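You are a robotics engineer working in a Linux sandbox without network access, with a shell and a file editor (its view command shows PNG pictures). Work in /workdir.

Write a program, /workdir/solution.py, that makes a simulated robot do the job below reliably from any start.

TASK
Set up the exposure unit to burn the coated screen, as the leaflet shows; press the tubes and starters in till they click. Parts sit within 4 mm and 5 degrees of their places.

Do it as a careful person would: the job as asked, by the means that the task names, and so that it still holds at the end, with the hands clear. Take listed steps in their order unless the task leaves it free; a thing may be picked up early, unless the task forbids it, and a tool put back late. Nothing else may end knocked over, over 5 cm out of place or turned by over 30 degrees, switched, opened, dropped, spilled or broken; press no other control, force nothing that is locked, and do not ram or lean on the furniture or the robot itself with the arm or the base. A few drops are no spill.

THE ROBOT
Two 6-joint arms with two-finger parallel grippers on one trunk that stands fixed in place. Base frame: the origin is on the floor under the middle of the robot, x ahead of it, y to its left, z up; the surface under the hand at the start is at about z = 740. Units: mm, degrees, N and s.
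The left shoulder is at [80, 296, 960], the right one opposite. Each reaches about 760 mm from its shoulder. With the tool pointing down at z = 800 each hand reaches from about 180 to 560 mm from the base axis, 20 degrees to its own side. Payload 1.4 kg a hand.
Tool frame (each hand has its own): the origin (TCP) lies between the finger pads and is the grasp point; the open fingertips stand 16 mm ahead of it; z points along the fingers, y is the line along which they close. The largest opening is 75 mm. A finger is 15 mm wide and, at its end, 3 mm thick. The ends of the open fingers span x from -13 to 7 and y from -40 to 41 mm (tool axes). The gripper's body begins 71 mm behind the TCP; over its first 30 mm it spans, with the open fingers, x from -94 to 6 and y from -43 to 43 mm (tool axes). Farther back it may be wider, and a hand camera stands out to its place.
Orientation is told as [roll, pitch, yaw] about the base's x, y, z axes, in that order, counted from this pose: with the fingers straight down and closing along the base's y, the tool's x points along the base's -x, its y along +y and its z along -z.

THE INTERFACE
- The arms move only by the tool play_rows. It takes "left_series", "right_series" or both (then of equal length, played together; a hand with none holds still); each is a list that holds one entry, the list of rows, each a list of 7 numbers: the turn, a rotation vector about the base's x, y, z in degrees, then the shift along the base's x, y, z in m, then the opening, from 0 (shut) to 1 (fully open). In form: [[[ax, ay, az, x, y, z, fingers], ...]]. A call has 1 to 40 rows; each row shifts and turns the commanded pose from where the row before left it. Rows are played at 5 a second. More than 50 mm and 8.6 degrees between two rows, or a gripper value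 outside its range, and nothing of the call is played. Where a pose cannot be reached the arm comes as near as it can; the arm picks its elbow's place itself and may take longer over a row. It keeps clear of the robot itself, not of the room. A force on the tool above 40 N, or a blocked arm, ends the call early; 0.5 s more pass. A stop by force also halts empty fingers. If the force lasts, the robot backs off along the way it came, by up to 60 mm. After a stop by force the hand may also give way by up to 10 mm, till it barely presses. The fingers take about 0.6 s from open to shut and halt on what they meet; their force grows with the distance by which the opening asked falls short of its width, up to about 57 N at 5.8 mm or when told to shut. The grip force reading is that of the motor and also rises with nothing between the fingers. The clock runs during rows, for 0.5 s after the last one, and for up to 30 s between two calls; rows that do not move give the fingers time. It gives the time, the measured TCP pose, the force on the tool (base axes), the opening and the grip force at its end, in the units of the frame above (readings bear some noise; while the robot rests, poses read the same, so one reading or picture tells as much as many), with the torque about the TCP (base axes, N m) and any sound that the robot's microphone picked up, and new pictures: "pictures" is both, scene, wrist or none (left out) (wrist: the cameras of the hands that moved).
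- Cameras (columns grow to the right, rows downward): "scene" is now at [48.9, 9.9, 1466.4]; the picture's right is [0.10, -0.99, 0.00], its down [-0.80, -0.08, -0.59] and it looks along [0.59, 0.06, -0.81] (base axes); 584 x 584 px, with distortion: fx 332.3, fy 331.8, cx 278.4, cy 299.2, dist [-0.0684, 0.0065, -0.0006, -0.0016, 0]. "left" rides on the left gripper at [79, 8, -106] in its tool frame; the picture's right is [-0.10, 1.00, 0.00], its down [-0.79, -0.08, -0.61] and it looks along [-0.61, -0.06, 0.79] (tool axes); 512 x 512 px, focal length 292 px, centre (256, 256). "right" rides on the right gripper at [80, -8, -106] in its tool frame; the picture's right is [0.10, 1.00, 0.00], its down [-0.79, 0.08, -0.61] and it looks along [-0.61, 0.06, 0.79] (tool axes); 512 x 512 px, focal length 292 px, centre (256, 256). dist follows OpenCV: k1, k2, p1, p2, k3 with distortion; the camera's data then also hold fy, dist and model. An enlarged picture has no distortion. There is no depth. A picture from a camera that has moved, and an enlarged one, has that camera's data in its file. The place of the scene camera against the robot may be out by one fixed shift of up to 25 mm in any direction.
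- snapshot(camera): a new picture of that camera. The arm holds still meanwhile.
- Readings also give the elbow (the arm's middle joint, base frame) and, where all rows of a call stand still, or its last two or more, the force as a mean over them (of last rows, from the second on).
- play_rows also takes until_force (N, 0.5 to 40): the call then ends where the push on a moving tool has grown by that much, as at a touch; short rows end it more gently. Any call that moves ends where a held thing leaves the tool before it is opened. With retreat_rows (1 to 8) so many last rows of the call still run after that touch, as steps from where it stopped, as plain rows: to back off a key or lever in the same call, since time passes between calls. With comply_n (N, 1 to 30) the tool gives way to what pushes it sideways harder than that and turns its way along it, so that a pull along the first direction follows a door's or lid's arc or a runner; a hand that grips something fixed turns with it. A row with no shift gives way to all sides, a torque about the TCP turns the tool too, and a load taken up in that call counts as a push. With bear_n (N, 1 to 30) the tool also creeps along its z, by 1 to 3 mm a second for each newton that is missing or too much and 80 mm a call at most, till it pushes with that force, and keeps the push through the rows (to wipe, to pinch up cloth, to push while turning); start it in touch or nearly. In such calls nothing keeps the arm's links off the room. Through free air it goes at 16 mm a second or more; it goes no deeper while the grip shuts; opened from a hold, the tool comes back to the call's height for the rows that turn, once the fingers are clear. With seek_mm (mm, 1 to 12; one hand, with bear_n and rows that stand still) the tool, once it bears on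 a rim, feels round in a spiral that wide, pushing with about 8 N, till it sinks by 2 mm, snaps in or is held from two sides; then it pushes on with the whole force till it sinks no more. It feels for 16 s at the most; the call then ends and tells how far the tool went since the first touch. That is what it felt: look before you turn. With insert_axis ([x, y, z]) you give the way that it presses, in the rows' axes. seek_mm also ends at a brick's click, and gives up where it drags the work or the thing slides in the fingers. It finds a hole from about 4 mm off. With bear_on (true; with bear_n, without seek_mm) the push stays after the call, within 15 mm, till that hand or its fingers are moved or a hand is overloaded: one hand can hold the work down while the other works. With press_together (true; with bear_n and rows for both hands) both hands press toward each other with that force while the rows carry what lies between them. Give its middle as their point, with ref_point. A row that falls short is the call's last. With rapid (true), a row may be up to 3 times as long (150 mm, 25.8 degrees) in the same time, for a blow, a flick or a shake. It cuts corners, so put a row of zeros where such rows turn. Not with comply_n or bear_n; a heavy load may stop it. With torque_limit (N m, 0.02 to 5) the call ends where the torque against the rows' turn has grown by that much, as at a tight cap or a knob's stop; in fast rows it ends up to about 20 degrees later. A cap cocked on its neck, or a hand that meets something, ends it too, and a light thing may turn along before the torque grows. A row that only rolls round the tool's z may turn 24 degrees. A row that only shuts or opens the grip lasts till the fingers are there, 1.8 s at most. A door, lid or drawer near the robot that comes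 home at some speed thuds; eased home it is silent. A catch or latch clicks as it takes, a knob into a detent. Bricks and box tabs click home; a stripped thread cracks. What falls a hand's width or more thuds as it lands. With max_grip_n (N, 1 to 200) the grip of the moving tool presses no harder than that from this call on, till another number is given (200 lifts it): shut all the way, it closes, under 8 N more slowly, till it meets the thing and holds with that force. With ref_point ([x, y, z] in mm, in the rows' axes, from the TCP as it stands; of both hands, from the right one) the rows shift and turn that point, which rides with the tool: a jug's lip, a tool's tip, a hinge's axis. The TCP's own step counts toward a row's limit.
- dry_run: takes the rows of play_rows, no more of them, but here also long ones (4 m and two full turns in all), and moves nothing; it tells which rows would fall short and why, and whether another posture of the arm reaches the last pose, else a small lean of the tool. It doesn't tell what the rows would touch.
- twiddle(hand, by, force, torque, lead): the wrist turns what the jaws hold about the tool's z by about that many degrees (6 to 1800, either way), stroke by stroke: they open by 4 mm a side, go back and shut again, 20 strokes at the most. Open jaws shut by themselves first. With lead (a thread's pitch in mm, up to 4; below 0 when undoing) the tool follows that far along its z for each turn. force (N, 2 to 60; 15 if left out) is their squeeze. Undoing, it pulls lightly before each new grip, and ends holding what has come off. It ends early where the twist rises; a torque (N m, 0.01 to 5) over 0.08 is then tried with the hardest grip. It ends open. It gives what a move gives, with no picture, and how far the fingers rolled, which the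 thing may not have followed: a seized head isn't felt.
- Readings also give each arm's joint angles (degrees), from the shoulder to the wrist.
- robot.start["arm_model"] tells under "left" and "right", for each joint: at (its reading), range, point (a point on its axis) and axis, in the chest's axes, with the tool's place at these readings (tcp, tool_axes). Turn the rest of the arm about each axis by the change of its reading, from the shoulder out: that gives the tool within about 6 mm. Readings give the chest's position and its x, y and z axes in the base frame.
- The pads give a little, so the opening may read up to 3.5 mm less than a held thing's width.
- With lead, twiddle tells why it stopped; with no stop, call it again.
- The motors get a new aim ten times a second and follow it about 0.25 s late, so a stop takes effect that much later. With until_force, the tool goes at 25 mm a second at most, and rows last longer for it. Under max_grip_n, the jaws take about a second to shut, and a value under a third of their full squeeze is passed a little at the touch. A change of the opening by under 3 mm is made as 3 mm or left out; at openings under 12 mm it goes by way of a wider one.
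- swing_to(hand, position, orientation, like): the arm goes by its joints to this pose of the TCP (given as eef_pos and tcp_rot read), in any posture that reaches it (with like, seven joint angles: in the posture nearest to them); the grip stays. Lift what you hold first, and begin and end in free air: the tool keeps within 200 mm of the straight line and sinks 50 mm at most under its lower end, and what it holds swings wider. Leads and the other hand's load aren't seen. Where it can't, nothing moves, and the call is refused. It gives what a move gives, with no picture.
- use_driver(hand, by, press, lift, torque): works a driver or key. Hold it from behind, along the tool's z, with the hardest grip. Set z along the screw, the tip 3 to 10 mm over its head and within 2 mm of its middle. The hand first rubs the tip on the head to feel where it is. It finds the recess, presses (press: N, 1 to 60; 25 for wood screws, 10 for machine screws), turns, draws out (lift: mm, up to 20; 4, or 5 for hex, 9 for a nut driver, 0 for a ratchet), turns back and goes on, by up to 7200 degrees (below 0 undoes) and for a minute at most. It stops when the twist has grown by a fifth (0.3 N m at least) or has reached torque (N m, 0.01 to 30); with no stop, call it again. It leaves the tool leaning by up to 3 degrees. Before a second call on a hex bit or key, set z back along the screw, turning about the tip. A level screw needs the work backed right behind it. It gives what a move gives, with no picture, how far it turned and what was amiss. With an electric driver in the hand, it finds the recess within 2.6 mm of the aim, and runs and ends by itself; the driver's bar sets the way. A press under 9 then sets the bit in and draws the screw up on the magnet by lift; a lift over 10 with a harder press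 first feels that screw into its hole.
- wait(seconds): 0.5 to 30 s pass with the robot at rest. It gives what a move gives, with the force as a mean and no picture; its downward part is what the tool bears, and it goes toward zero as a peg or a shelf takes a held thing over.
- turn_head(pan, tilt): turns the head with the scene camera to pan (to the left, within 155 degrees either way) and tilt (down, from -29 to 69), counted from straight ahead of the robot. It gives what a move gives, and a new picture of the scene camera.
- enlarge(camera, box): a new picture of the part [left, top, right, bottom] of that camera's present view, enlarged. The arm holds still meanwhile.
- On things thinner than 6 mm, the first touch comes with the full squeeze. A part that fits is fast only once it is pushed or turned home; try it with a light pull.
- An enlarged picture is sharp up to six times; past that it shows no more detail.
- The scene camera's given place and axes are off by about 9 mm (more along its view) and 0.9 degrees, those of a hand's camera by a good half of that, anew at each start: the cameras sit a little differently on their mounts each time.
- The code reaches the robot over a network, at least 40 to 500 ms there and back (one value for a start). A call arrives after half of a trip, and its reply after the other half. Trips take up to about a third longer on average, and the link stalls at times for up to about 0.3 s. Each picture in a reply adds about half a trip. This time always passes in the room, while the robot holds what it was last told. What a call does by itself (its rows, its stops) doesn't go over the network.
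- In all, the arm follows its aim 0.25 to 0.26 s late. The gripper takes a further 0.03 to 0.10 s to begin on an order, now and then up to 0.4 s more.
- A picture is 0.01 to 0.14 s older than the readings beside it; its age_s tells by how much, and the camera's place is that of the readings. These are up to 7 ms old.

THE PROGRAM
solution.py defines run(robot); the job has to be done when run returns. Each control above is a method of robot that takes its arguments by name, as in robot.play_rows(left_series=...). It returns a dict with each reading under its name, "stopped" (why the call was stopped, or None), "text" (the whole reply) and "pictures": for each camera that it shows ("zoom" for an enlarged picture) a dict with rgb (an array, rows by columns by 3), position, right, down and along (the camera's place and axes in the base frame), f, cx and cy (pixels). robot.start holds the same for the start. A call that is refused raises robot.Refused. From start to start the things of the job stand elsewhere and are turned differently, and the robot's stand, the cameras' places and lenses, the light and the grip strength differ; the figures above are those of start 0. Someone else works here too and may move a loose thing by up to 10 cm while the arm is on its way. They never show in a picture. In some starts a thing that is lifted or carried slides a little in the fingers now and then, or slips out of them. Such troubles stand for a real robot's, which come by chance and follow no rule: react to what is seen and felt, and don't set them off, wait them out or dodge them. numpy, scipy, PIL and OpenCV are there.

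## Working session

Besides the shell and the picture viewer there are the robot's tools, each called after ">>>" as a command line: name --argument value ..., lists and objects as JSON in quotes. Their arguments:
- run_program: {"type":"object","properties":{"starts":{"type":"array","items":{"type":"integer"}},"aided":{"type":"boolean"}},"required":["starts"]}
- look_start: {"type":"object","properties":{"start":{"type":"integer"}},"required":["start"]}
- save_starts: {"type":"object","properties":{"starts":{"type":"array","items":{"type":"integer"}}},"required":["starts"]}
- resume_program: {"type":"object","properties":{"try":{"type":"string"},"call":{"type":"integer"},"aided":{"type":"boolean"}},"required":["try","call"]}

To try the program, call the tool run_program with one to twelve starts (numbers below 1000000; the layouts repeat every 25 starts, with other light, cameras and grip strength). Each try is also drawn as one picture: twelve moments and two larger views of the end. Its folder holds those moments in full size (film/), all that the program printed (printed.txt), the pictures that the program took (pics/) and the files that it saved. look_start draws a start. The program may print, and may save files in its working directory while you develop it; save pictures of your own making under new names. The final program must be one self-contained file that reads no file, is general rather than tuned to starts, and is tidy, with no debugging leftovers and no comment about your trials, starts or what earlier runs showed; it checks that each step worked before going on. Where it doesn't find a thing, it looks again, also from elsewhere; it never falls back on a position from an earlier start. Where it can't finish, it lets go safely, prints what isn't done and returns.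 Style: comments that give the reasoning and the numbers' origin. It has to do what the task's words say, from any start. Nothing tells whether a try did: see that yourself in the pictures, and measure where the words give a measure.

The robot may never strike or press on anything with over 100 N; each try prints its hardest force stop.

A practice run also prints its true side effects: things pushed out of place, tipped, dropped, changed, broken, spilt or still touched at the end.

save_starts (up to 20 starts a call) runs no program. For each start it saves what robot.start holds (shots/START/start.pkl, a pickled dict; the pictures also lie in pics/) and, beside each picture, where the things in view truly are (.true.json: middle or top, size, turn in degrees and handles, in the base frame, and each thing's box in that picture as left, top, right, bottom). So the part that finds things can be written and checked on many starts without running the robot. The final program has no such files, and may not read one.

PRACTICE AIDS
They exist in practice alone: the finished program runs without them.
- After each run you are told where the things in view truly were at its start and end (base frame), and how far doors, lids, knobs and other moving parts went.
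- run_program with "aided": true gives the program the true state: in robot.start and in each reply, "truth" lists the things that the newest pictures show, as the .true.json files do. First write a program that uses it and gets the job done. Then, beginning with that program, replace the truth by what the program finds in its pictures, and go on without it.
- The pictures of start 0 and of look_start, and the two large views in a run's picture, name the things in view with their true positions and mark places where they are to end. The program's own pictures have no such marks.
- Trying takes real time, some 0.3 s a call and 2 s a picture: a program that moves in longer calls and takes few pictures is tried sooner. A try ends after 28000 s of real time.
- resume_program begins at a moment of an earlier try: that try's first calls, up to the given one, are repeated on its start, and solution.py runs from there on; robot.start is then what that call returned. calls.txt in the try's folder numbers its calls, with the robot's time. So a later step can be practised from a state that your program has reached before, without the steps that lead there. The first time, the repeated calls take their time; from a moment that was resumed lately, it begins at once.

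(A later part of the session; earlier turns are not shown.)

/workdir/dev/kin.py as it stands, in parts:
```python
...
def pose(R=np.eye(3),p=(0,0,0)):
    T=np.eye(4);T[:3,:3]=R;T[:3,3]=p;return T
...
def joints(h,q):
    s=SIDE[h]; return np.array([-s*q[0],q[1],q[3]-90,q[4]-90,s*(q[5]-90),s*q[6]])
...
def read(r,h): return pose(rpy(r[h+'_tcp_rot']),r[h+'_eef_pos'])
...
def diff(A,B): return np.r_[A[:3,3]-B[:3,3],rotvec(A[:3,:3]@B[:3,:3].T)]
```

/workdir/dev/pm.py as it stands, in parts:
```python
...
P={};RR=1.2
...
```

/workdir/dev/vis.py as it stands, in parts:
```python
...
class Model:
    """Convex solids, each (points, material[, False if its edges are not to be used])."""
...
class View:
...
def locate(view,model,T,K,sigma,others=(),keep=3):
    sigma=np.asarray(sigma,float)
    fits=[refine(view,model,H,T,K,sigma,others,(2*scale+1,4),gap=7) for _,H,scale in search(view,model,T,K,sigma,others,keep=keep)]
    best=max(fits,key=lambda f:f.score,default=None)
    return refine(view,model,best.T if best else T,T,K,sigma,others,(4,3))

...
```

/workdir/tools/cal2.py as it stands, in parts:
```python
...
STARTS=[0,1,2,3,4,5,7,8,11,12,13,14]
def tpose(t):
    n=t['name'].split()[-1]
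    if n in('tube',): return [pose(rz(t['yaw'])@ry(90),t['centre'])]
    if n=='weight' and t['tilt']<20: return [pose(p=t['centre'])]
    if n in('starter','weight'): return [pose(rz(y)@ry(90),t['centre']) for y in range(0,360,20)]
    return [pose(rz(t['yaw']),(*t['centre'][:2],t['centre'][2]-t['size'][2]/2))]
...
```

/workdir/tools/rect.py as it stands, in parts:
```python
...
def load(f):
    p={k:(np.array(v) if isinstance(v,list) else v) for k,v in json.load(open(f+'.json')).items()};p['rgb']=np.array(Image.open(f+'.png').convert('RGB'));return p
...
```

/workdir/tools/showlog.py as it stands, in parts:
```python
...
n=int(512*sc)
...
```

```bash
cd /workdir; cat dev/kin.py dev/ex.py
```

```text
import numpy as np
from scipy.spatial.transform import Rotation as Rot
np.set_printoptions(precision=2,suppress=True,linewidth=170)
R0=np.diag([-1.,1,-1])
def rot(v): return Rot.from_rotvec(np.radians(v)).as_matrix()
def rotvec(R): return np.degrees(Rot.from_matrix(R).as_rotvec())
def rx(a): return rot([a,0,0])
def ry(a): return rot([0,a,0])
def rz(a): return rot([0,0,a])
def pose(R=np.eye(3),p=(0,0,0)):
    T=np.eye(4);T[:3,:3]=R;T[:3,3]=p;return T
def inv(T): return pose(T[:3,:3].T,-T[:3,:3].T@T[:3,3])
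def rpy(r): return Rot.from_euler('xyz',r,degrees=True).as_matrix()@R0
def torpy(R): return Rot.from_matrix(R@R0.T).as_euler('xyz',degrees=True)
SIDE={'left':1,'right':-1}
def joints(h,q):
    s=SIDE[h]; return np.array([-s*q[0],q[1],q[3]-90,q[4]-90,s*(q[5]-90),s*q[6]])
def unjoints(h,a):
    s=SIDE[h]; return [-s*a[0],a[1],0,a[2]+90,a[3]+90,90+s*a[4],s*a[5]]
def fk(h,a,all=False):
    T=pose(rz(a[0]),(60,300*SIDE[h],960));fr=[T]
    for R,p in ((ry(a[1]),(20,0,0)),(ry(a[2]),(0,0,264)),(ry(a[3]),(245,0,60)),(rx(a[4]),(0,0,-74)),(rz(a[5]),(0,0,0)),(R0,(-44,0,-166.3))):
        T=T@pose(R,p);fr.append(T)
    return fr if all else T
def ik(h,T):
    R=T[:3,:3]@R0
    W=T[:3,3]+R@np.array([44,0,166.3])-np.array([60,300*SIDE[h],960])
    a0=np.degrees(np.arctan2(W[1],W[0]))
    pitch,a4,a5=Rot.from_matrix(rz(-a0)@R).as_euler('YXZ',degrees=True)
    x=np.hypot(W[0],W[1])-20+74*np.sin(np.radians(pitch));z=W[2]+74*np.cos(np.radians(pitch))
    L1,L2=264,np.hypot(245,60);d=np.hypot(x,z)
    if d>L1+L2: return None
    a1=np.degrees(np.arctan2(x,z)-np.arccos((L1*L1+d*d-L2*L2)/(2*L1*d)))
    a2=180-np.degrees(np.arccos((L1*L1+L2*L2-d*d)/(2*L1*L2)))-np.degrees(np.arctan2(245,60))
    return np.array([a0,a1,a2,pitch-a1-a2,a4,a5])
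def read(r,h): return pose(rpy(r[h+'_tcp_rot']),r[h+'_eef_pos'])
def rows(T0,T1,g,step=30,astep=6,n=None):
    v=rotvec(T1[:3,:3]@T0[:3,:3].T);d=T1[:3,3]-T0[:3,3]
    n=n or max(1,int(np.ceil(max(np.linalg.norm(d)/step,np.linalg.norm(v)/astep))))
    return [[*map(float,v/n),*map(float,d/n/1000),g] for _ in range(n)]
def diff(A,B): return np.r_[A[:3,3]-B[:3,3],rotvec(A[:3,:3]@B[:3,:3].T)]
from kin import *
import pickle,time
class X:
    def __init__(s,robot):
        s.robot=robot;s.r=robot.start;s.C={h:read(s.r,h) for h in SIDE};s.g={h:1. for h in SIDE};s.log=[]
    def play(s,h,R,**k):
        r=s.robot.play_rows(**{h+'_series':[R]},**k);s.r=r;return r
    def go(s,h,T,g=None,step=30,**k):
        if g is not None:s.g[h]=g
        R=rows(s.C[h],T,s.g[h],step)
        for i in range(0,len(R),40): r=s.play(h,R[i:i+40],**k)
        s.C[h]=T
        print(h,'err',diff(read(r,h),T),r[h+'_force'],r[h+'_width'],r['stopped'])
        return r
    def goj(s,h,T,g=None):
        if g is not None:s.g[h]=g
        a0=ik(h,s.C[h]);a1=ik(h,T);n=int(max(np.abs(a1-a0).max()/4,np.linalg.norm(T[:3,3]-s.C[h][:3,3])/25,rotvec(T[:3,:3]@s.C[h][:3,:3].T).__abs__().max()/4))+1
        P=[fk(h,a0+(a1-a0)*i/n) for i in range(n+1)]
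        R=[rows(P[i],P[i+1],s.g[h],n=1)[0] for i in range(n)]
        for i in range(0,len(R),40): r=s.play(h,R[i:i+40])
        s.C[h]=T
        print(h,'err',diff(read(r,h),T),r[h+'_force'],r[h+'_width'],r['stopped'])
    def keep(s,name,p):
        s.log.append(dict(name=name,pic=p,read={k:v for k,v in s.r.items() if k not in('pictures','text')}))
    def snap(s,cam,name=''):
        p=s.robot.snapshot(camera=cam)['pictures'][cam];s.keep(name or cam,p);return p
    def zoom(s,cam,box,name=''):
        p=s.robot.enlarge(camera=cam,box=[float(b) for b in box])['pictures']['zoom'];s.keep(name or cam,p);return p
    def save(s): pickle.dump(s.log,open('log.pkl','wb'))
def proj(p,X):
    d=np.asarray(X,float)-p['position'];z=d@p['along']
    return np.array([p['cx']+p['f']*(d@p['right'])/z,p['cy']+p['f']*(d@p['down'])/z]).T
def box(p,X,r):
    u=proj(p,X);s=p['f']*r/np.linalg.norm(np.asarray(X)-p['position']);n=p['rgb'].shape[0]
    u=np.clip(u,s,n-s)
    return [u[0]-s,u[1]-s,u[0]+s,u[1]+s]
def ok(h,T):
    a=ik(h,T)
    return a is not None and -85<a[1]<115 and -86<a[2]<82 and -175<a[3]<-4 and abs(a[4])<85 and abs(a[5])<115
```

```bash
cd /workdir; cat dev/vis.py dev/pm.py
```

```text
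from kin import *
import cv2
from scipy.spatial import ConvexHull
from numpy.lib.stride_tricks import sliding_window_view

def unit(v): return v/np.linalg.norm(v,axis=-1,keepdims=True)
def apply(T,P): return np.asarray(P,float)@T[:3,:3].T+T[:3,3]
def twist(d): return pose(rot(d[3:]),d[:3])

# material: typical colour, spread of log brightness
MATERIALS={'wood':((150,122,78),.35),'blue':((62,95,122),.4),'black':((42,42,42),.35),'hole':((20,18,16),.3),
 'white':((185,182,170),.3),'floor':((135,132,128),.45),'yellow':((205,165,35),.3),'purple':((78,55,125),.35),
 'orange':((190,95,38),.3),'green':((45,115,62),.3),'lamp':((185,178,195),.3),'film':((175,175,178),.3),
 'beech':((160,125,75),.35),'steel':((85,85,85),.6),'mirror':((105,85,55),.5),'cap':((150,145,130),.6),'hand':((48,47,46),.4)}
MAT={n:i for i,n in enumerate(MATERIALS)}
TONE=np.array([[1/3,1/3,1/3],[1,-1,0],[0,1,-1]],np.float32)
def tone(rgb): return np.log(np.asarray(rgb,np.float32)+12)@TONE.T
MEAN=np.array([tone(c) for c,_ in MATERIALS.values()])
SPREAD=np.array([(s,.07,.1) for _,s in MATERIALS.values()])

def block(x0,x1,y0,y1,z0,z1): return np.array([(x,y,z) for x in(x0,x1) for y in(y0,y1) for z in(z0,z1)],float)
def lathe(profile,x=0,y=0,n=24):
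    a=np.arange(n)*2*np.pi/n
    return np.vstack([np.c_[x+r*np.cos(a),y+r*np.sin(a),np.full(n,z)] for r,z in profile])

class Model:
    """Convex solids, each (points, material[, False if its edges are not to be used])."""
    def __init__(self,solids):
        self.solids=[];E=[];N=[];Rr=[];base=0
        for points,material,*rest in solids:
            hull=ConvexHull(points)
            eq=hull.equations
            same=np.abs(eq[:,None]-eq[None]).max(2)<1e-4
            first=same.argmax(1)
            centre=(points.min(0)+points.max(0))/2
            self.solids.append((eq[np.unique(first)],MAT[material],centre,np.linalg.norm(points-centre,axis=1).max()))
            if not rest or rest[0] is not None:
                for i,(simplex,near) in enumerate(zip(hull.simplices,hull.neighbors)):
                    for k,j in enumerate(near):
                        if i<j and not same[i,j]:
                            E.append(np.delete(simplex,k)+base);N.append((eq[i,:3],eq[j,:3]));Rr.append(rest[0] if rest else 0)
            base+=len(points)
        self.points=np.vstack([s[0] for s in solids])
        self.edges=np.array(E).reshape(-1,2);self.normals=np.array(N).reshape(-1,2,3)
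        self.rounding=np.array(Rr,float)
        self.centres=np.array([s[2] for s in self.solids]);self.radii=np.array([s[3] for s in self.solids])

def cast(bodies,rays):
    """bodies: (model, pose in camera). rays: unit vectors. -> depth, material, normal"""
    depth=np.full(len(rays),np.inf);material=np.zeros(len(rays),int);normal=np.zeros((len(rays),3))
    for model,T in bodies:
        R=T[:3,:3];o=-R.T@T[:3,3];d=rays@R
        c=model.centres-o
        near=(c*c).sum(1)[:,None]-(c@d.T)**2<model.radii[:,None]**2
        for k in np.flatnonzero(near.any(1)):
            planes,m=model.solids[k][:2];i=np.flatnonzero(near[k])
            den=d[i]@planes[:,:3].T
            t=-(planes[:,:3]@o+planes[:,3])/np.where(np.abs(den)<1e-9,1e-9,den)
            enter=np.where(den<=-1e-9,t,-np.inf);face=enter.argmax(1);t0=enter.max(1)
            hit=(t0<np.where(den>-1e-9,t,np.inf).min(1))&(t0>0)&(t0<depth[i])
            i=i[hit];depth[i]=t0[hit];material[i]=m;normal[i]=planes[face[hit],:3]@R.T
    return depth,material,normal

class View:
    def __init__(self,p,T=None):
        rgb=p['rgb'];self.f=p['f'];self.c=np.array([p['cx'],p['cy']])-.5;self.size=rgb.shape[0]
        if 'dist' in p:
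            K=np.array([[p['f'],0,self.c[0]],[0,p['fy'],self.c[1]],[0,0,1]]);K2=K.copy();K2[1,1]=p['f']
            rgb=cv2.undistort(rgb,K,np.array(p['dist'],float),None,K2)
        self.rgb=rgb;self.smooth=cv2.GaussianBlur(rgb.astype(np.float32),(0,0),.8)
        U,_,V=np.linalg.svd(np.c_[p['right'],p['down'],p['along']])
        self.given=pose(U@V,p['position']);self.T=self.given if T is None else T
        self.maps={}
    def pix(self,P): return self.c+self.f*P[...,:2]/np.maximum(P[...,2:],1)
    def ray(self,u): return unit(np.c_[(u-self.c)/self.f,np.ones(len(u))])
    def project(self,P): return self.pix(apply(inv(self.T),P))

    def samples(self,model,T,others=(),gap=5,margin=3):
        """Visible edge points of model at world pose T."""
        toCam=inv(self.T);M=toCam@T
        eye=inv(M)[:3,3];A,B=model.points[model.edges[:,0]],model.points[model.edges[:,1]]
        facing=np.einsum('ekj,ej->ek',model.normals,eye-A)>0
        sharp=(model.normals[:,0]*model.normals[:,1]).sum(1)<.9
        a,b=apply(M,A),apply(M,B)
        use=np.flatnonzero(((facing.sum(1)==1)|(facing.all(1)&sharp))&(np.maximum(a[:,2],b[:,2])>25))
        length=np.minimum(np.linalg.norm(self.pix(a[use])-self.pix(b[use]),axis=1),1500)/gap
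        count=np.diff(np.floor(np.r_[0,np.cumsum(length)]+.5)).astype(int)
        e=np.repeat(use,count);t=(np.arange(len(e))-np.repeat(np.cumsum(count)-count,count)+.5)/np.repeat(count,count)
        P=a[e]+(b[e]-a[e])*t[:,None];u=self.pix(P)
        keep=(P[:,2]>25)&(u>margin).all(1)&(u<self.size-1-margin).all(1)
        e,t,P,u=e[keep],t[keep],P[keep],u[keep]
        along=unit(self.pix(P+unit(b[e]-a[e])*.1)-u+1e-12);n=np.c_[-along[:,1],along[:,0]]
        bodies=[(model,M)]+[(m,toCam@W) for m,W in others]
        keep=cast(bodies,unit(P))[0]>np.linalg.norm(P,axis=1)-.5
        e,t,P,u,n=e[keep],t[keep],P[keep],u[keep],n[keep]
        _,m,nor=cast(bodies,self.ray(np.vstack([u+1.5*n,u-1.5*n])))
        k=len(e);m1,m2=m[:k],m[k:]
        keep=(m1!=m2)|((nor[:k]*nor[k:]).sum(1)<.9)
        flip=np.where(m1<m2,-1,1)
        P=A[e]+(B[e]-A[e])*t[:,None];both=model.normals[e].sum(1);crease=facing[e].all(1)
        out=unit(np.cross(B[e]-A[e],eye-P));out*=np.sign((out*both).sum(1,keepdims=True))
        rd=np.where(crease[:,None],unit(both),out)-both
        P=P+model.rounding[e,None]*rd;u=self.pix(apply(M,P))
        s=dict(e=e,t=t,P=P,rd=rd*(model.rounding[e,None]>0),soft=crease&(model.rounding[e]>0),u=u,n=n*flip[:,None],m1=np.maximum(m1,m2),m2=np.minimum(m1,m2))
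        s={k:v[keep] for k,v in s.items()}
        s['w']=PAIR_WEIGHT[s['m1'],s['m2']]*np.where(s['soft'],.5,1)
        return s

    def profile(self,s,u,reach):
        """Edge strength along each sample's normal at -reach..reach px, and the sub-pixel place of each peak."""
        steps=np.arange(-reach-3,reach+4,dtype=np.float32);n=s['n'];tang=np.c_[n[:,1],-n[:,0]]
        I=0
        for k in(-1.5,0,1.5):
            q=((u+k*tang)[:,None]+steps[None,:,None]*n[:,None]).astype(np.float32)
            I=I+cv2.remap(self.smooth,q,None,cv2.INTER_LINEAR,borderMode=cv2.BORDER_REPLICATE)/3
        g=np.linalg.norm(I[:,4:-2]-I[:,2:-4],axis=2) # one too few each side is padded below
        G=np.linalg.norm(I[:,2:]-I[:,:-2],axis=2);lo,hi=G[:,1:-3],G[:,3:-1]
        peak=(g>=lo)&(g>hi)
        place=steps[3:-3]+np.where(peak,.5*(lo-hi)/np.minimum(lo-2*g+hi,-1e-6),0)
        F=tone(I);jump=F[:,5:-1]-F[:,1:-5]
        strength=np.tanh(g/(I[:,3:-3].mean(2)+25)/.16)
        return strength*agreement(jump,s['m1'],s['m2'])*peak,place

    def response(self,scale,m1,m2,k):
        key=(scale,m1,m2,k)
        if key not in self.maps:
            if scale not in self.maps:
                small=cv2.resize(self.smooth,None,fx=1/scale,fy=1/scale,interpolation=cv2.INTER_AREA)
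                F=tone(small);self.maps[scale]=[cv2.Sobel(F,-1,i,1-i)/4 for i in(1,0)]
            if (scale,m1,m2) not in self.maps:
                self.maps[scale,m1,m2]=[G@PAIR_AXIS[m1,m2] for G in self.maps[scale]]
            gx,gy=self.maps[scale,m1,m2];a=k*2*np.pi/BINS
            g=gx*np.float32(np.cos(a))+gy*np.float32(np.sin(a));cross=np.abs(gy*np.float32(np.cos(a))-gx*np.float32(np.sin(a)))
            if not SIGNED[m1,m2]: g=np.abs(g)
            r=np.clip((g-1.2*cross)/PAIR_FULL[m1,m2],0,1)
            self.maps[key]=cv2.blur(cv2.dilate(r,np.ones((3,3),np.uint8)),(3,3))*.7+.3*r
        return self.maps[key]

BINS=24
_mu=MEAN[:,None]-MEAN[None];_var=SPREAD[:,None]**2+SPREAD[None]**2
CONTRAST=np.sqrt((_mu**2/_var).sum(2))
SIGNED=CONTRAST>1.3
PAIR_WEIGHT=np.clip(CONTRAST/3,.3,1)
PAIR_AXIS=np.where(SIGNED[...,None],_mu/_var/np.maximum(CONTRAST,1e-6)[...,None]**2,[1,0,0]).astype(np.float32)
PAIR_FULL=np.where(SIGNED,.4,.25).astype(np.float32)
def agreement(jump,m1,m2):
    sd=np.sqrt(_var[m1,m2])[:,None];mu=_mu[m1,m2][:,None]/sd;z=jump/sd
    cos=(z*mu).sum(2)/(np.linalg.norm(z,axis=2)*np.linalg.norm(mu,axis=2)+1e-6)
    return np.where(SIGNED[m1,m2][:,None],np.clip((cos-.15)/.5,0,1),1)

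def jacobian(view,T,P,K):
    """d pixel / d twist; the twist acts in the world frame K: T -> K twist K^-1 T."""
    W=apply(T,P);toCam=inv(view.T);C=apply(toCam,W);Rk=toCam[:3,:3]@K[:3,:3]
    arm=(W-K[:3,3])@K[:3,:3]
    D=np.concatenate([np.broadcast_to(np.eye(3),(len(P),3,3)),np.radians(1)*np.cross(np.eye(3)[None],arm[:,None])],1)@Rk.T
    J=view.f*(D[...,:2]-D[...,2:]*(C[:,:2]/C[:,2:])[:,None])/C[:,2,None,None]
    return view.pix(C),J.transpose(0,2,1)
def moved(T,K,d): return K@twist(d)@inv(K)@T
def offset(T,T0,K):
    D=inv(K)@T@inv(T0)@K;return np.r_[D[:3,3],rotvec(D[:3,:3])]

def search(view,model,T,K,sigma,others=(),tries=120,keep=4,scale=None):
    s=view.samples(model,T,others,gap=6)
    if len(s['u'])<12: return []
    i=np.linspace(0,len(s['u'])-1,min(len(s['u']),220)).astype(int);s={k:v[i] for k,v in s.items()}
    u,J=jacobian(view,T,s['P'],K);J=J*sigma;Jm=J.mean(0);C=Jm@Jm.T+np.eye(2)*.5;gain=Jm.T@np.linalg.inv(C)
    free=np.eye(6)-gain@Jm
    bend=np.sqrt((np.einsum('ni,nij->nj',s['n'],J@free)**2).sum(1).mean())
    span=2.7*np.sqrt(np.diag(C).max())
    scale=scale or int(np.clip(np.ceil(max(span/30,bend/2.5)),2,5))
    r=int(min(span/scale+1,45))
    bins=np.round(np.arctan2(s['n'][:,1],s['n'][:,0])*BINS/2/np.pi).astype(int)%BINS
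    keys,which=np.unique(np.c_[s['m1'],s['m2'],bins],axis=0,return_inverse=True)
    maps=np.stack([view.response(scale,*k) for k in keys]);n=maps.shape[1]
    windows=sliding_window_view(np.pad(maps,((0,0),(2*r+1,2*r+1),(2*r+1,2*r+1)),constant_values=.25),(2*r+1,2*r+1),axis=(1,2))
    shifts=np.stack(np.meshgrid(np.arange(-r,r+1),np.arange(-r,r+1)),-1)*scale
    penalty=.006*np.einsum('abi,ij,abj->ab',shifts,np.linalg.inv(C),shifts)
    w=(s['w']/s['w'].sum()).astype(np.float32);rng=np.random.default_rng(0);found=[]
    def trial(z):
        H=moved(T,K,z*sigma);q=view.project(apply(H,s['P']))
        cell=np.clip(np.round((q+.5)/scale-.5).astype(int),-r-1,n+r)+r+1
        score=np.tensordot(w,windows[which.ravel(),cell[:,1],cell[:,0]],1)-penalty-.006*z@z
        b=np.unravel_index(score.argmax(),score.shape)
        found.append((score[b],z,shifts[b],q+shifts[b]))
    tries=int(np.clip(tries*(bend/scale/2)**2,4,tries))
    for k in range(tries): trial(free@rng.normal(size=6)*1.2*(k>0))
    for k in range(tries//2):
        trial(sorted(found,key=lambda f:-f[0])[k%3][1]+free@rng.normal(size=6)*.4)
    out=[];seen=[]
    for score,z,shift,q in sorted(found,key=lambda f:-f[0]):
        if any(np.abs(q-p).max()<3*scale for p in seen): continue
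        seen.append(q);d=(z+gain@shift)*sigma
        for _ in range(2):
            p,Jq=jacobian(view,moved(T,K,d),s['P'],K);A=(Jq*sigma).reshape(-1,6)
            d=d+sigma*np.linalg.solve(A.T@A+np.eye(6)*len(q)*.05,A.T@(q-p).ravel())
        out.append((score,moved(T,K,d),scale))
        if len(out)==keep: break
    return out

class Fit: pass
def refine(view,model,T,T0,K,sigma,others=(),reaches=(8,4,3),gap=5):
    fit=Fit();fit.T=T;fit.score=0;fit.n=0;fit.info=np.zeros((6,6))
    for reach in reaches:
        s=view.samples(model,T,others,gap)
        if len(s['u'])<12: return fit
        r,place=view.profile(s,s['u'],reach);u0=s['u']
        for tol in np.geomspace(reach/1.6,max(reach/5,.7),5):
            u,J=jacobian(view,T,s['P'],K);J=np.einsum('ni,nij->nj',s['n'],J)*sigma
            miss=place-((u-u0)*s['n']).sum(1)[:,None]
            like=r*np.exp(-.5*(miss/tol)**2);b=like.argmax(1);i=np.arange(len(b))
            w=like[i,b]*s['w'];e=miss[i,b]
            W=w/(tol*tol*4)
            H=J.T@(J*W[:,None]);z=offset(T,T0,K)/sigma
            d=np.linalg.solve(H+np.eye(6),J.T@(W*e)-z)
            T=moved(T0,K,(z+d)*sigma)
    fit.T=T;fit.n=len(w);fit.score=(r*np.exp(-.5*(miss/1.2)**2)).max(1)@s['w']/s['w'].sum();fit.info=H/np.outer(sigma,sigma)
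    fit.s=s;fit.w=w;fit.target=u0+place[i,b][:,None]*s['n'];fit.off=np.linalg.norm(z+d);fit.like=like[i,b]
    return fit

def locate(view,model,T,K,sigma,others=(),keep=3):
    sigma=np.asarray(sigma,float)
    fits=[refine(view,model,H,T,K,sigma,others,(2*scale+1,4),gap=7) for _,H,scale in search(view,model,T,K,sigma,others,keep=keep)]
    best=max(fits,key=lambda f:f.score,default=None)
    return refine(view,model,best.T if best else T,T,K,sigma,others,(4,3))

def draw(view,fit,zoom=2,gamma=.75):
    im=cv2.resize((255*(view.rgb/255.)**gamma).astype(np.uint8),None,fx=zoom,fy=zoom,interpolation=cv2.INTER_CUBIC)
    for f in (fit if isinstance(fit,list) else [fit]):
        if not f.n: continue
        for u,l in zip(view.project(apply(f.T,f.s['P'])),f.like):
            cv2.circle(im,tuple(int(x*16) for x in((u+.5)*zoom-.5)),16,(0,255,0) if l>.4 else (255,0,0),-1,shift=4)
    f=fit[0] if isinstance(fit,list) else fit
    cv2.putText(im,'%.2f n%d'%(f.score,f.n),(5,20),0,.6,(255,255,0),2)
    return im
# parametric models, for measuring only
from vis import *
def prism(axis,a0,a1,section):
    """section: (u,z) points; extruded along x (axis 0) or y (axis 1)"""
    return np.array([(a,u,z) if axis==0 else (u,a,z) for a in(a0,a1) for u,z in section],float)
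P={};RR=1.2
P['case0']=dict(a=114,b=90,t=12,h=56,fl=10,gx=80,gy=60,gt=5,gc=3,gz=4,gh=65,yx=30,y0=88,y1=80,
  pitch=43,xc=-22,cd=59,cw=4,cb=20,co=11.5,ci=8.5,ch=34,cc=2,cz=3,sd=69,st=6,sw=11.5,sh=40,sc=3,sz=3,
  kx=76,kr=15.5,kh=24,kt=15.4,ki=11.5)
def case(a,b,t,h,fl,gx,gy,gt,gc,gz,gh,yx,y0,y1,pitch,xc,cd,cw,cb,co,ci,ch,cc,cz,sd,st,sw,sh,sc,sz,kx,kr,kh,kt,ki):
    S=[(block(-a+t,a-t,-b+t,b-t,0,fl),'floor'),(block(-yx,yx,-y0,-y1,h,h+.2),'yellow')]
    for s in(-1,1):
        S+=[(block(-a,a,s*b,s*(b-t),0,h),'blue',RR),(block(s*a,s*(a-t),-b+t,b-t,0,h),'blue',RR)]
        for r in(-1,1):
            sec=lambda o,q:[(q*o,h),(q*(o-gt),h),(q*(o-gt),gh-gz),(q*(o-gt+gc),gh),(q*o,gh)]
            S+=[(prism(0,s*gx,s*a,sec(b,r)),'black'),(prism(1,r*gy,r*b,sec(a,s)),'black')]
        for y in(-pitch,0,pitch):
            x=xc+s*cd
            S.append((block(x-cw,x+cw,y-ci,y+ci,fl,cb),'white'))
            for r in(-1,1): S.append((prism(0,x-cw,x+cw,[(y+r*co,fl),(y+r*ci,fl),(y+r*ci,ch-cz),(y+r*(ci+cc),ch),(y+r*co,ch)]),'white'))
            x=xc+s*sd
            S.append((prism(1,y-sw,y+sw,[(x,fl),(x+s*st,fl),(x+s*st,sh),(x+s*sc,sh),(x,sh-sz)]),'white'))
    for y in(-pitch,0,pitch):
        S+=[(lathe([(kr,fl),(kr,kh)],kx,y),'black'),(lathe([(ki,kh),(ki,kh+.05)],kx,y),'hole')]
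    return S

P['case']=dict(a=114,b=90,t=12,h=56,fl=8,gx=84,gy=60,gt=4.7,gc=2,gz=2.2,gh=65,yx=30,y0=88,y1=80,pitch=45,xc=-24,cd=58,cw=4,cb=20,co=11.3,ci=8.2,ch=30,cc=2.5,cz=2,sd=69.4,st=6,sw=11,sh=37.5,sc=2,sz=2.2,kx=78,kr=15,kh=21,kt=15,ki=11)
P['plate']=dict(a=108,b=84,w=4.5,h=4.5,t0=82,t1=105,tw=4,th=30,g=4,bx=76.5,by=56.5,bt=4,lx=62,ly=42,bh=14,bc=2,bz=2,px=35,py=70,pr=3,ph=26,pc=1.2,y0=0)
def plate(a,b,w,h,t0,t1,tw,th,g,bx,by,bt,lx,ly,bh,bc,bz,px,py,pr,ph,pc,y0):
    S=[]
    for s in(-1,1):
        S+=[(block(-a,a,s*b,s*(b-w),0,h),'black'),(block(s*a,s*(a-w),-b+w,b-w,0,h),'black'),(block(s*t0,s*t1,-tw,tw,g,th),'black',1.5)]
        S+=[(lathe([(pr,g),(pr,ph-pc),(pr-pc,ph)],s*px,py,12),'mirror')]
        for r in(-1,1):
            sec=lambda o,q,c=0:[(c+q*(o+bt),g),(c+q*o,g),(c+q*o,bh-bz),(c+q*(o+bc),bh),(c+q*(o+bt),bh)]
            S+=[(prism(0,s*lx,s*(bx+bt),sec(by,r,y0)),'black'),(prism(1,y0+r*ly,y0+r*(by+bt),sec(bx,s)),'black')]
    return S
P['positive']=dict(a=60,y0=-63,y1=50,t=.6,bx=55,b0=49,b1=63,bh=13,hx=35,hy=56,hr=3.7,sy=2,sr=11)
def positive(a,y0,y1,t,bx,b0,b1,bh,hx,hy,hr,sy,sr):
    return [(block(-a,a,y0,y1,0,t),'film'),(block(-bx,bx,b0,b1,0,bh),'orange'),(lathe([(sr,t),(sr,t+.05)],0,sy),'black')]+[(lathe([(hr,bh),(hr,bh+.05)],s*hx,hy,16),'hole') for s in(-1,1)]
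P['screen']=dict(a=75,b=55,w=16,h=20,m=1)
def screen(a,b,w,h,m):
    S=[(block(-a+w,a-w,-b+w,b-w,0,m),'purple')]
    for s in(-1,1): S+=[(block(-a,a,s*b,s*(b-w),0,h),'beech',1.),(block(s*a,s*(a-w),-b+w,b-w,0,h),'beech',1.)]
    return S
P['pad']=dict(a=57.5,b=37.5,f=20,a2=57.5,b2=37.5,h=25,hx=5,hy=25,hh=47,px=37,pr=3.5,ph=44,pc=1.2)
def pad(a,b,f,a2,b2,h,hx,hy,hh,px,pr,ph,pc):
    return [(block(-a,a,-b,b,0,f),'black'),(block(-a2,a2,-b2,b2,f,h),'beech',1.),(block(-hx,hx,-hy,hy,h,hh),'beech',1.5)]+[x for s in(-1,1) for x in[(lathe([(pr,h),(pr,ph-pc)],s*px,0,12),'mirror'),(lathe([(pr,ph-pc),(pr-pc,ph)],s*px,0,12),'steel')]]
P['weight']=dict(r=18,h=18,hr=4.5)
def weight(r,h,hr):
    return [(lathe([(r,-h),(r,h)]),'mirror')]+[x for s in(-1,1) for x in[(lathe([(r,s*h),(r,s*(h+.03))]),'steel'),(lathe([(hr,s*h),(hr,s*(h+.06))],n=16),'hole')]]
P['starter']=dict(r=10.5,h=18,c=1.5,cz=1.5,g0=7,g1=13,ct=1.5,ctz=1.5)
def starter(r,h,c,cz,g0,g1,ct,ctz):
    return [(lathe([(r-c,-h),(r,-h+cz),(r,g0)]),'white'),(lathe([(r,g0),(r,g1)]),'green'),(lathe([(r,g1),(r,h-ctz),(r-ct,h)]),'white')]
P['tube']=dict(r=7.8,l=68,c=59,rc=8)
def tube(r,l,c,rc):
    return [(lathe([(r,-c),(r,c)]),'lamp')]+[(lathe([(rc,s*c),(rc,s*l)]),'cap') for s in(-1,1)]
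```

View /workdir/start0/pics/000_scene.png

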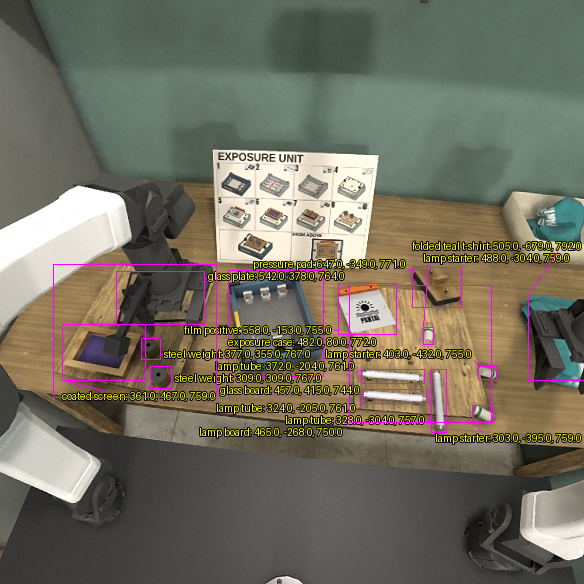

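```bash
cd /workdir; cat solution.py tools/cal2.py tools/showlog.py tools/mont.py; ls shots/0 shots/0/pics; cat shots/0/pics/*scene.true.json | head -c 3000
```

```text
import sys
sys.path.insert(0,'/workdir/dev')
from ex import *
import builtins,ex
ex.print=lambda *a,**k:None
def run(robot):
    x=X(robot)
    park={h:fk(h,[12*SIDE[h],-15,-20,-10,0,0]) for h in SIDE}
    for h in SIDE: x.goj(h,park[h])
    r=robot.turn_head(pan=robot.start['head pan, tilt'][0],tilt=58);p=r['pictures']['scene'];x.keep('scene',p)
    truth=r['truth'];pickle.dump(truth,open('truth.pkl','wb'))
    for i in range(4):
        for j in range(2):
            l=i*(584-190)/3;t=160+j*120
            x.zoom('scene',[l,t,l+190,t+190],'tile')
    RAD=dict(case=160,plate=150,positive=100,screen=105,pad=85,weight=60,tube=85,starter=60)
    things=[t for t in truth if t['name'].split()[-1] in RAD]
    for k,t in enumerate(things):
        n=t['name'].split()[-1]
        from vis import View
        u=proj(p,t['centre']);d=(u-[p['cx'],p['cy']])/p['f'];u=np.array([p['cx'],p['cy']])+p['f']*d*(1+p['dist'][0]*(d@d)+p['dist'][1]*(d@d)**2)
        s=p['f']*RAD[n]/((np.array(t['centre'])-p['position'])@p['along']);u=np.clip(u,s,584-s)
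        x.zoom('scene',[u[0]-s,u[1]-s,u[0]+s,u[1]+s],'z_'+n);x.log[-1]['truth']=t
    rng=np.random.default_rng(int(things[0]['centre'][0]))
    for h in SIDE:
        T=pose(R0,(400,120*SIDE[h],930));x.goj(h,T)
        for g in(1,.3,0):
            x.go(h,T,g);x.go(h,T,g)
            if g!=.3: x.snap(h,'finger_full')
            x.zoom(h,[140,130,380,370],'finger');x.log[-1]['hand']=h
        x.g[h]=.6
        for t in things:
            n=t['name'].split()[-1]
            if n!='case' and (t['centre'][1]>0)!=(h=='left'): continue
            for rep in range(4 if n=='case' else 1):
              for tr in range(300):
                R=rz(rng.uniform(-150,150))@ry(rng.normal()*tr/6)@R0
                c=np.array(t['centre'])+[*rng.normal(size=2)*(25 if n=='case' else 1),0]
                T=pose(R,c+R@[-22,0,-75])
                low=min((T@[*q,1])[2] for q in((0,40,16),(0,-40,16),(-97,70,-55),(-97,-70,-55),(90,0,-98)))
                U=T.copy();U[2,3]+=60
                if ok(h,T) and ok(h,U) and low>815 and (T@[-44,0,-200,1])[1]<things[0]['centre'][1]+480:
                    V=x.C[h].copy();V[2,3]=max(V[2,3],890)
                    if ok(h,V): x.go(h,V)
                    x.goj(h,U);x.go(h,T,step=20);q=x.snap(h,'h_'+n);x.log[-1].update(truth=t,hand=h,cmd=T)
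                    if n in('weight','starter','pad'): x.zoom(h,box(q,t['centre'],RAD[n]),'hz_'+n);x.log[-1].update(truth=t,hand=h)
                    break
        x.goj(h,park[h])
    x.save()
from cal import *
STARTS=[0,1,2,3,4,5,7,8,11,12,13,14]
def tpose(t):
    n=t['name'].split()[-1]
    if n in('tube',): return [pose(rz(t['yaw'])@ry(90),t['centre'])]
    if n=='weight' and t['tilt']<20: return [pose(p=t['centre'])]
    if n in('starter','weight'): return [pose(rz(y)@ry(90),t['centre']) for y in range(0,360,20)]
    return [pose(rz(t['yaw']),(*t['centre'][:2],t['centre'][2]-t['size'][2]/2))]
def gather(name,par,kinds):
    m=Model(getattr(pm,name)(**par));views=[];poses=[]
    for s in STARTS:
        for e in pickle.load(open(f'runs/008_start{s}/log.pkl','rb')):
            if e['name'] in [k+name for k in kinds]:
                v=View(e['pic']);fs=[]
                for T in tpose(e['truth']):
                    r=4 if name=='pad' else 1.5
                    if 'hand' in e: K=pose(T[:3,:3],read(e['read'],e['hand'])[:3,3]);sg=[9,9,9,3,3,3]
                    else: K=T;sg=[12,12,12,r,r,r]
                    if name in('starter','weight'): K=T;sg=[12,12,12,6,6,1]
                    fs.append(locate(v,m,T,K,sg,keep=1 if name=='starter' else 3))
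                f=max(fs,key=lambda f:f.score);views.append(v);poses.append(f)
    print(name,' '.join('%.2f'%f.score for f in poses))
    return views,poses
if __name__=='__main__':
    name=sys.argv[1];par=P[name]
    fixed=dict(case=['pitch','h','kt','a'],plate=['a','th'],positive=['a','y0','t'],screen=['a','h'],pad=['a','hh'],weight=['r'],starter=['h'],tube=['l'])[name]
    views,fits=gather(name,par,['z_','h_'] if name not in('starter','weight') else ['hz_'])
    lim=np.median([f.score for f in fits])*.75
    keep=[i for i,f in enumerate(fits) if f.score>lim];views=[views[i] for i in keep];poses=[fits[i].T for i in keep]
    import builtins
    fits=bundle(name,par,views,poses,fixed,rounds=[(7,4)]*4+[(4,3)]*3)
    i=np.argsort([f.score for f in fits]);i=[i[0],i[len(i)//2],i[-1]]
    sheet([cv2.resize(draw(views[k],fits[k],1),(512,512)) for k in i],3,f'v/{name}.png')
import sys,pickle,numpy as np
from PIL import Image,ImageDraw
L=pickle.load(open(sys.argv[1],'rb'))
cols=int(sys.argv[2]);sc=float(sys.argv[3]);names=sys.argv[4:]
E=[(i,e) for i,e in enumerate(L) if e['name'] in names or str(i) in names]
n=int(512*sc)
M=Image.new('RGB',(n*cols,n*((len(E)+cols-1)//cols)))
for k,(i,e) in enumerate(E):
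    im=Image.fromarray((255*(e['pic']['rgb']/255.)**.75).astype(np.uint8)).resize((n,n),Image.LANCZOS)
    ImageDraw.Draw(im).text((3,3),f"{i} {e['name']}",fill=(255,255,0))
    M.paste(im,((k%cols)*n,(k//cols)*n))
M.save('v/a.png')
import sys
from PIL import Image
def mont(files,out,cols=2,scale=1.0):
    ims=[Image.open(f).convert('RGB') for f in files]
    ims=[i.resize((int(i.width*scale),int(i.height*scale)),Image.LANCZOS) for i in ims]
    w=max(i.width for i in ims);h=max(i.height for i in ims)
    rows=(len(ims)+cols-1)//cols
    M=Image.new('RGB',(w*cols,h*rows))
    for k,i in enumerate(ims): M.paste(i,((k%cols)*w,(k//cols)*h))
    M.save(out)
if __name__=='__main__':
    mont(sys.argv[4:],sys.argv[1],int(sys.argv[2]),float(sys.argv[3]))
shots/0:
pics
start.pkl

shots/0/pics:
000_left.json
000_left.png
000_left.true.json
000_right.json
000_right.png
000_right.true.json
000_scene.json
000_scene.png
000_scene.true.json
{"time_s": 0.0, "things": [{"name": "exposure case", "centre": [482.0, 80.0, 772.0], "size": [228.0, 182.0, 65.0], "yaw": -161.0, "tilt": 0, "foot_top_z": [740.0, 805.0], "box": [228, 270, 323, 376]}, {"name": "glass plate", "centre": [542.0, 378.0, 764.0], "size": [216.0, 168.0, 30.0], "yaw": -81.0, "tilt": 0, "foot_top_z": [749.0, 779.0], "box": [116, 271, 204, 324]}, {"name": "film positive", "centre": [558.0, -153.0, 755.0], "size": [120.0, 126.0, 13.0], "yaw": -71.0, "tilt": 0, "foot_top_z": [749.0, 762.0], "box": [338, 283, 396, 334]}, {"name": "coated screen", "centre": [361.0, 467.0, 759.0], "size": [150.0, 110.0, 20.0], "yaw": -94.0, "tilt": 0, "foot_top_z": [749.0, 769.0], "box": [62, 324, 145, 380]}, {"name": "pressure pad", "centre": [647.0, -349.0, 771.0], "size": [115.0, 75.0, 47.0], "yaw": -160.0, "tilt": 7, "foot_top_z": [740.0, 803.0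], "box": [412, 267, 461, 307]}, {"name": "steel weight", "centre": [377.0, 355.0, 767.0], "size": [36.0, 36.0, 36.0], "yaw": 18.0, "tilt": 0, "foot_top_z": [749.0, 785.0], "box": [141, 338, 160, 359]}, {"name": "steel weight", "centre": [309.0, 309.0, 767.0], "size": [36.0, 36.0, 36.0], "yaw": -22.0, "tilt": 0, "foot_top_z": [749.0, 785.0], "box": [150, 366, 171, 388]}, {"name": "lamp tube", "centre": [324.0, -205.0, 761.0], "size": [136.0, 16.0, 16.0], "yaw": -89.0, "tilt": 7, "foot_top_z": [752.0, 769.0], "box": [362, 389, 426, 403]}, {"name": "lamp starter", "centre": [303.0, -395.0, 759.0], "size": [21.0, 21.0, 36.0], "yaw": -23.0, "tilt": 90, "foot_top_z": [747.0, 771.0], "box": [472, 405, 493, 422]}, {"name": "lamp tube", "centre": [372.0, -204.0, 761.0], "size": [136.0, 16.0, 16.0], "yaw": -89.0, "tilt": 7, "foot_top_z": [752.0, 769.0], "box": [361, 369, 424, 383]}, {"name": "lamp starter", "centre": [403.0, -432.0, 755.0], "size": [21.0, 21.0, 36.0], "yaw": -117.0, "tilt": 110, "foot_top_z": [738.0, 773.0], "box": [478, 366, 496, 379]}, {"name": "lamp tube", "centre": [328.0, -304.0, 757.0], "size": [136.0, 16.0, 16.0], "yaw": 176.0, "tilt": 9, "foot_top_z": [748.0, 766.0], "box": [431, 369, 446, 432]}, {"name": "lamp starter", "centre": [488.0, -304.0, 759.0], "size": [21.0, 21.0, 36.0], "yaw": -102.0, "tilt": 90, "foot_top_z": [748.0, 771.0], "box": [423, 327, 433, 344]}, {"name": "lamp board", "centre": [465.0, -268.0, 750.0], "size": [300.0, 340.0, 21.0], "yaw": -89.0, "tilt": 0, "foot_top_z": [740.0, 761.0], "box": [349, 285, 491, 422]}, {"name": "glass board", "centre": [457.0, 415.0, 744.0], "size": [300.0, 340.0, 9.0], "yaw": -94.0, "tilt": 0, "foot_top_z": [740.0, 749.0], "box": [53, 264, 216, 397]}, {"name": "folded teal t-shirt", "centre": [505.0, -679.0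, 792.0], "size": [215.0, 244.0, 21.0], "yaw": -90.0, "tilt": 0, "foot_top_z": [781.0, 802.0], "box": [528, 295, 586, 380]}]}
```

```bash
cd /workdir; cat > tools/lay.py <<'E'
import json,numpy as np
for s in range(15):
    T=json.load(open(f'shots/{s}/pics/000_scene.true.json'))['things'];o=[]
    for n in('case','plate','positive','screen','pad','weight','tube','starter'):
        for t in T:
            if t['name'].split()[-1]==n:
                c=t['centre'];d=min(np.hypot(c[0]-60,c[1]-y) for y in(300,-300))
                o.append(f"{n[:3]}({c[0]:.0f},{c[1]:.0f},y{t['yaw']:.0f},t{t['tilt']},d{d:.0f})" if n in('case','plate','positive','screen','pad') else f"{n[0]}{d:.0f}")
    print(s,' '.join(o))
E
python tools/lay.py; python tools/showlog.py runs/008_start0/log.pkl 5 0.6 finger finger_full
```

```text
0 cas(482,80,y-161,t0,d476) pla(542,378,y-81,t0,d488) pos(558,-153,y-71,t0,d519) scr(361,467,y-94,t0,d344) pad(647,-349,y-160,t7,d589) w322 w249 t281 t326 t268 s261 s368 s428
1 cas(474,-16,y-16,t0,d502) pla(544,308,y-88,t0,d484) pos(579,-224,y173,t0,d525) scr(363,426,y178,t0,d328) pad(600,-438,y-148,t0,d557) w267 w334 t281 t328 t473 s372 s431 s340
2 cas(492,116,y150,t0,d470) pla(621,473,y155,t0,d587) pos(563,-170,y-90,t0,d520) scr(347,504,y102,t0,d352) pad(682,-324,y141,t6,d622) w359 w236 t309 t353 t448 s413 s352 s363
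3 cas(573,-12,y97,t0,d588) pla(677,404,y-161,t0,d626) pos(627,-237,y27,t0,d570) scr(411,399,y108,t0,d365) pad(714,-438,y-96,t9,d668) w342 w496 t446 t365 t416 s467 s342 s439
4 cas(361,49,y-79,t0,d392) pla(568,454,y125,t0,d531) pos(505,-212,y-93,t0,d454) scr(315,484,y-120,t0,d314) pad(565,-372,y-5,t0,d510) w411 w276 t215 t287 t332 s338 s411 s383
5 cas(464,-52,y-175,t0,d474) pla(542,324,y-88,t0,d483) pos(544,-245,y-90,t0,d487) scr(366,362,y-88,t0,d312) pad(613,-445,y145,t0,d572) w211 w276 t267 t315 t403 s355 s324 s219
6 cas(491,-12,y-16,t0,d518) pla(584,362,y-140,t0,d528) pos(551,-278,y-89,t0,d491) scr(338,356,y-6,t0,d284) pad(619,-445,y-60,t0,d577) w349 w292 t296 t319 t482 s484 s284 s394
7 cas(566,-89,y-21,t0,d548) pla(642,299,y174,t0,d582) pos(634,-322,y-107,t0,d574) scr(415,361,y-53,t0,d360) pad(645,-485,y-25,t0,d614) w326 w484 t402 t369 t417 s482 s495 s532
8 cas(416,87,y-123,t0,d415) pla(525,468,y167,t0,d494) pos(499,-160,y-90,t0,d461) scr(300,560,y43,t0,d354) pad(552,-286,y-3,t0,d492) w243 w244 t255 t274 t196 s395 s274 s366
9 cas(476,45,y52,t0,d488) pla(615,439,y-30,t0,d572) pos(551,-195,y-89,t0,d502) scr(361,528,y-150,t0,d378) pad(669,-385,y162,t6,d615) w353 w253 t285 t477 t378 s301 s365 s411
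10 cas(428,101,y89,t0,d418) pla(616,517,y-19,t0,d597) pos(624,-70,y146,t0,d609) scr(403,498,y-87,t0,d396) pad(719,-307,y98,t7,d659) w394 w326 t344 t389 t435 s515 s505 s430
11 cas(627,-7,y-180,t0,d638) pla(652,316,y-90,t0,d592) pos(650,-243,y-96,t0,d593) scr(453,454,y-76,t0,d422) pad(651,-419,y-127,t0,d603) w428 w375 t380 t435 t475 s396 s360 s424
12 cas(583,64,y25,t0,d574) pla(729,437,y-104,t0,d683) pos(632,-171,y-159,t0,d586) scr(530,483,y95,t0,d504) pad(755,-372,y-43,t7,d699) w443 w356 t378 t421 t482 s570 s355 s456
13 cas(457,68,y8,t0,d460) pla(660,414,y76,t0,d611) pos(568,-237,y-85,t0,d512) scr(409,502,y-105,t0,d403) pad(692,-381,y-13,t7,d637) w392 w341 t313 t360 t408 s427 s318 s474
14 cas(532,58,y-141,t0,d530) pla(639,433,y73,t0,d594) pos(610,-200,y-99,t0,d559) scr(421,506,y162,t0,d416) pad(676,-381,y83,t0,d621) w390 w295 t330 t459 t419 s320 s461 s331
```

View /workdir/v/a.png

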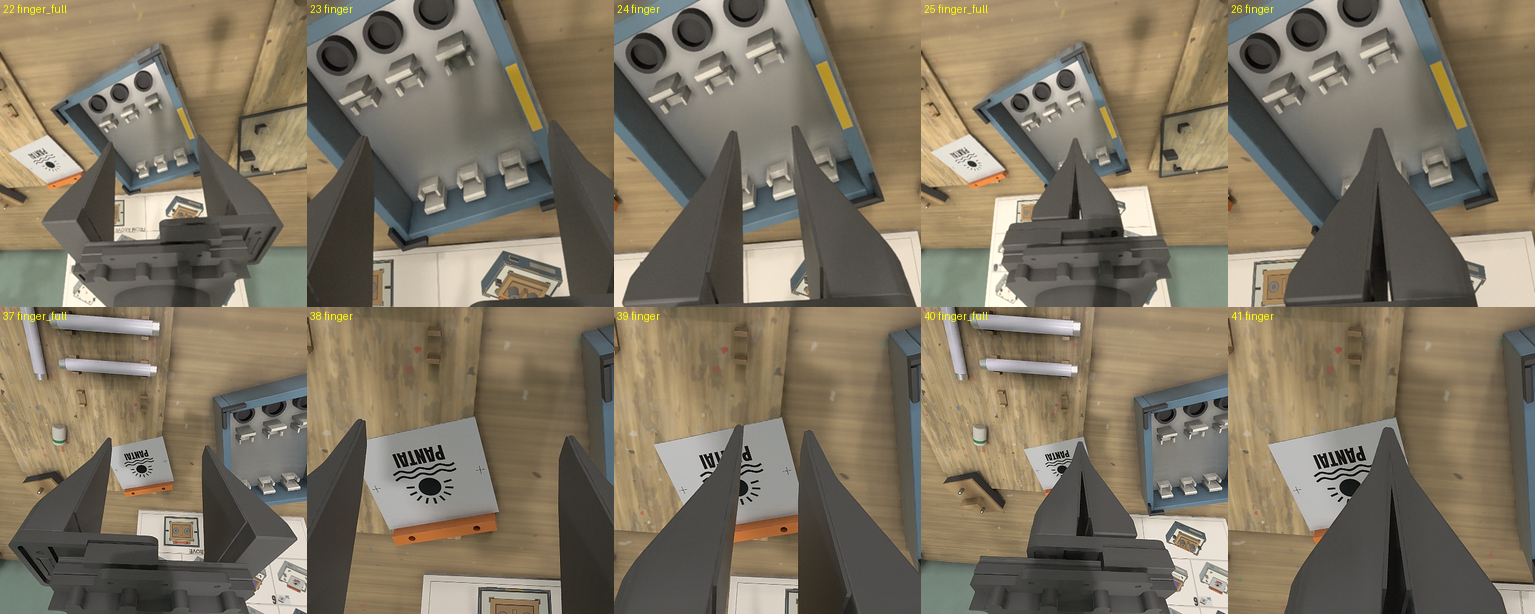

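```bash
cd /workdir; cat tools/cal.py | head -20; cat >> dev/pm.py <<'E'
P['case'].update(gt=5,gz=2,co=11.2,cc=2.5,cz=1.9,sd=69.5,sh=37.3,sz=2)
P['plate'].update(w=5,h=4,t0=83,t1=104.5,tw=4.8,bx=75.9,by=55.9,lx=64,ly=44,py=68,pr=2.9,ph=24.5,y0=-2)
P['positive'].update(y1=49,bh=12.1,sr=11.25)
P['screen'].update(m=1.6)
P['pad'].update(f=19.4,h=23.7,hx=6,pr=3.8,ph=40)
P['weight'].update(hr=4.7)
P['starter'].update(c=1.7,cz=1.4,g0=6,g1=12,ct=1.4,ctz=.7)
E
cat > tools/arm1.py <<'E'
from cal2 import *
D=[]
for name in('case','plate','screen','positive'):
    m=Model(getattr(pm,name)(**P[name]))
    for s in STARTS:
        for e in pickle.load(open(f'runs/008_start{s}/log.pkl','rb')):
            if e['name']=='h_'+name and e['truth']['tilt']<2:
                v=View(e['pic']);T=tpose(e['truth'])[0];h=e['hand'];A=read(e['read'],h)
                f=locate(v,m,T,pose(T[:3,:3],A[:3,3]),[9,9,9,3,3,3])
                D.append(dict(s=s,h=h,name=name,score=f.score,read=A,q=joints(h,e['read'][h+'_joint angles']),cam=T@inv(f.T)@v.T,given=v.T,cmd=e['cmd']))
pickle.dump(D,open('dev/armdata.pkl','wb'))
for d in D:
    if d['s'] in(0,1,2): print(d['s'],d['h'][0],d['name'][:3],'%.2f'%d['score'],d['q'].round(0),diff(d['cam']@inv(d['given'])@d['read'],d['read']).round(1))
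E
cd /workdir; PYTHONPATH=dev:tools python tools/arm1.py
```

```text
import sys,pickle,time,json,os;sys.path.insert(0,'/workdir/dev')
from pm import *
import pm
from PIL import Image
L=pickle.load(open('runs/007_start0/log.pkl','rb'));TR=pickle.load(open('runs/007_start0/truth.pkl','rb'))
def truth(name,k=0):
    t=[t for t in TR if t['name'].endswith(name)][k]
    return pose(rz(t['yaw']),(*t['centre'][:2],t['foot_top_z'][0]))
def sheet(ims,cols,f='v/a.png'):
    n=max(i.shape[0] for i in ims);M=np.zeros((n*((len(ims)+cols-1)//cols),n*cols,3),np.uint8)
    for k,i in enumerate(ims): M[k//cols*n:k//cols*n+i.shape[0],k%cols*n:k%cols*n+i.shape[1]]=i
    Image.fromarray(M).save(f)
def bundle(name,par,views,poses,fixed,rounds=((8,5),(5,4),(4,3),(3,),(3,)),prior=2.):
    build=getattr(pm,name);keys=[k for k in par if k not in fixed]
    for reaches in rounds:
        m=Model(build(**par));dV=np.stack([(np.vstack([s[0] for s in build(**{**par,k:par[k]+.01})])-m.points)/.01 for k in keys],-1)
        H=np.eye(len(keys))/prior**2;g=np.zeros(len(keys));fits=[]
        for i,v in enumerate(views):
            f=refine(v,m,poses[i],poses[i],poses[i],np.array([10,10,10,5,5,5.]),reaches=reaches,gap=4);fits.append(f)
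            if f.n==0: continueTraceback (most recent call last):
  File "/workdir/tools/arm1.py", line 1, in <module>
    from cal2 import *
  File "/workdir/tools/cal2.py", line 1, in <module>
    from cal import *
  File "/workdir/tools/cal.py", line 2, in <module>
    from pm import *
  File "/workdir/dev/pm.py", line 2, in <module>
    from vis import *
  File "/workdir/dev/vis.py", line 2, in <module>
    import cv2
ModuleNotFoundError: No module named 'cv2'
```

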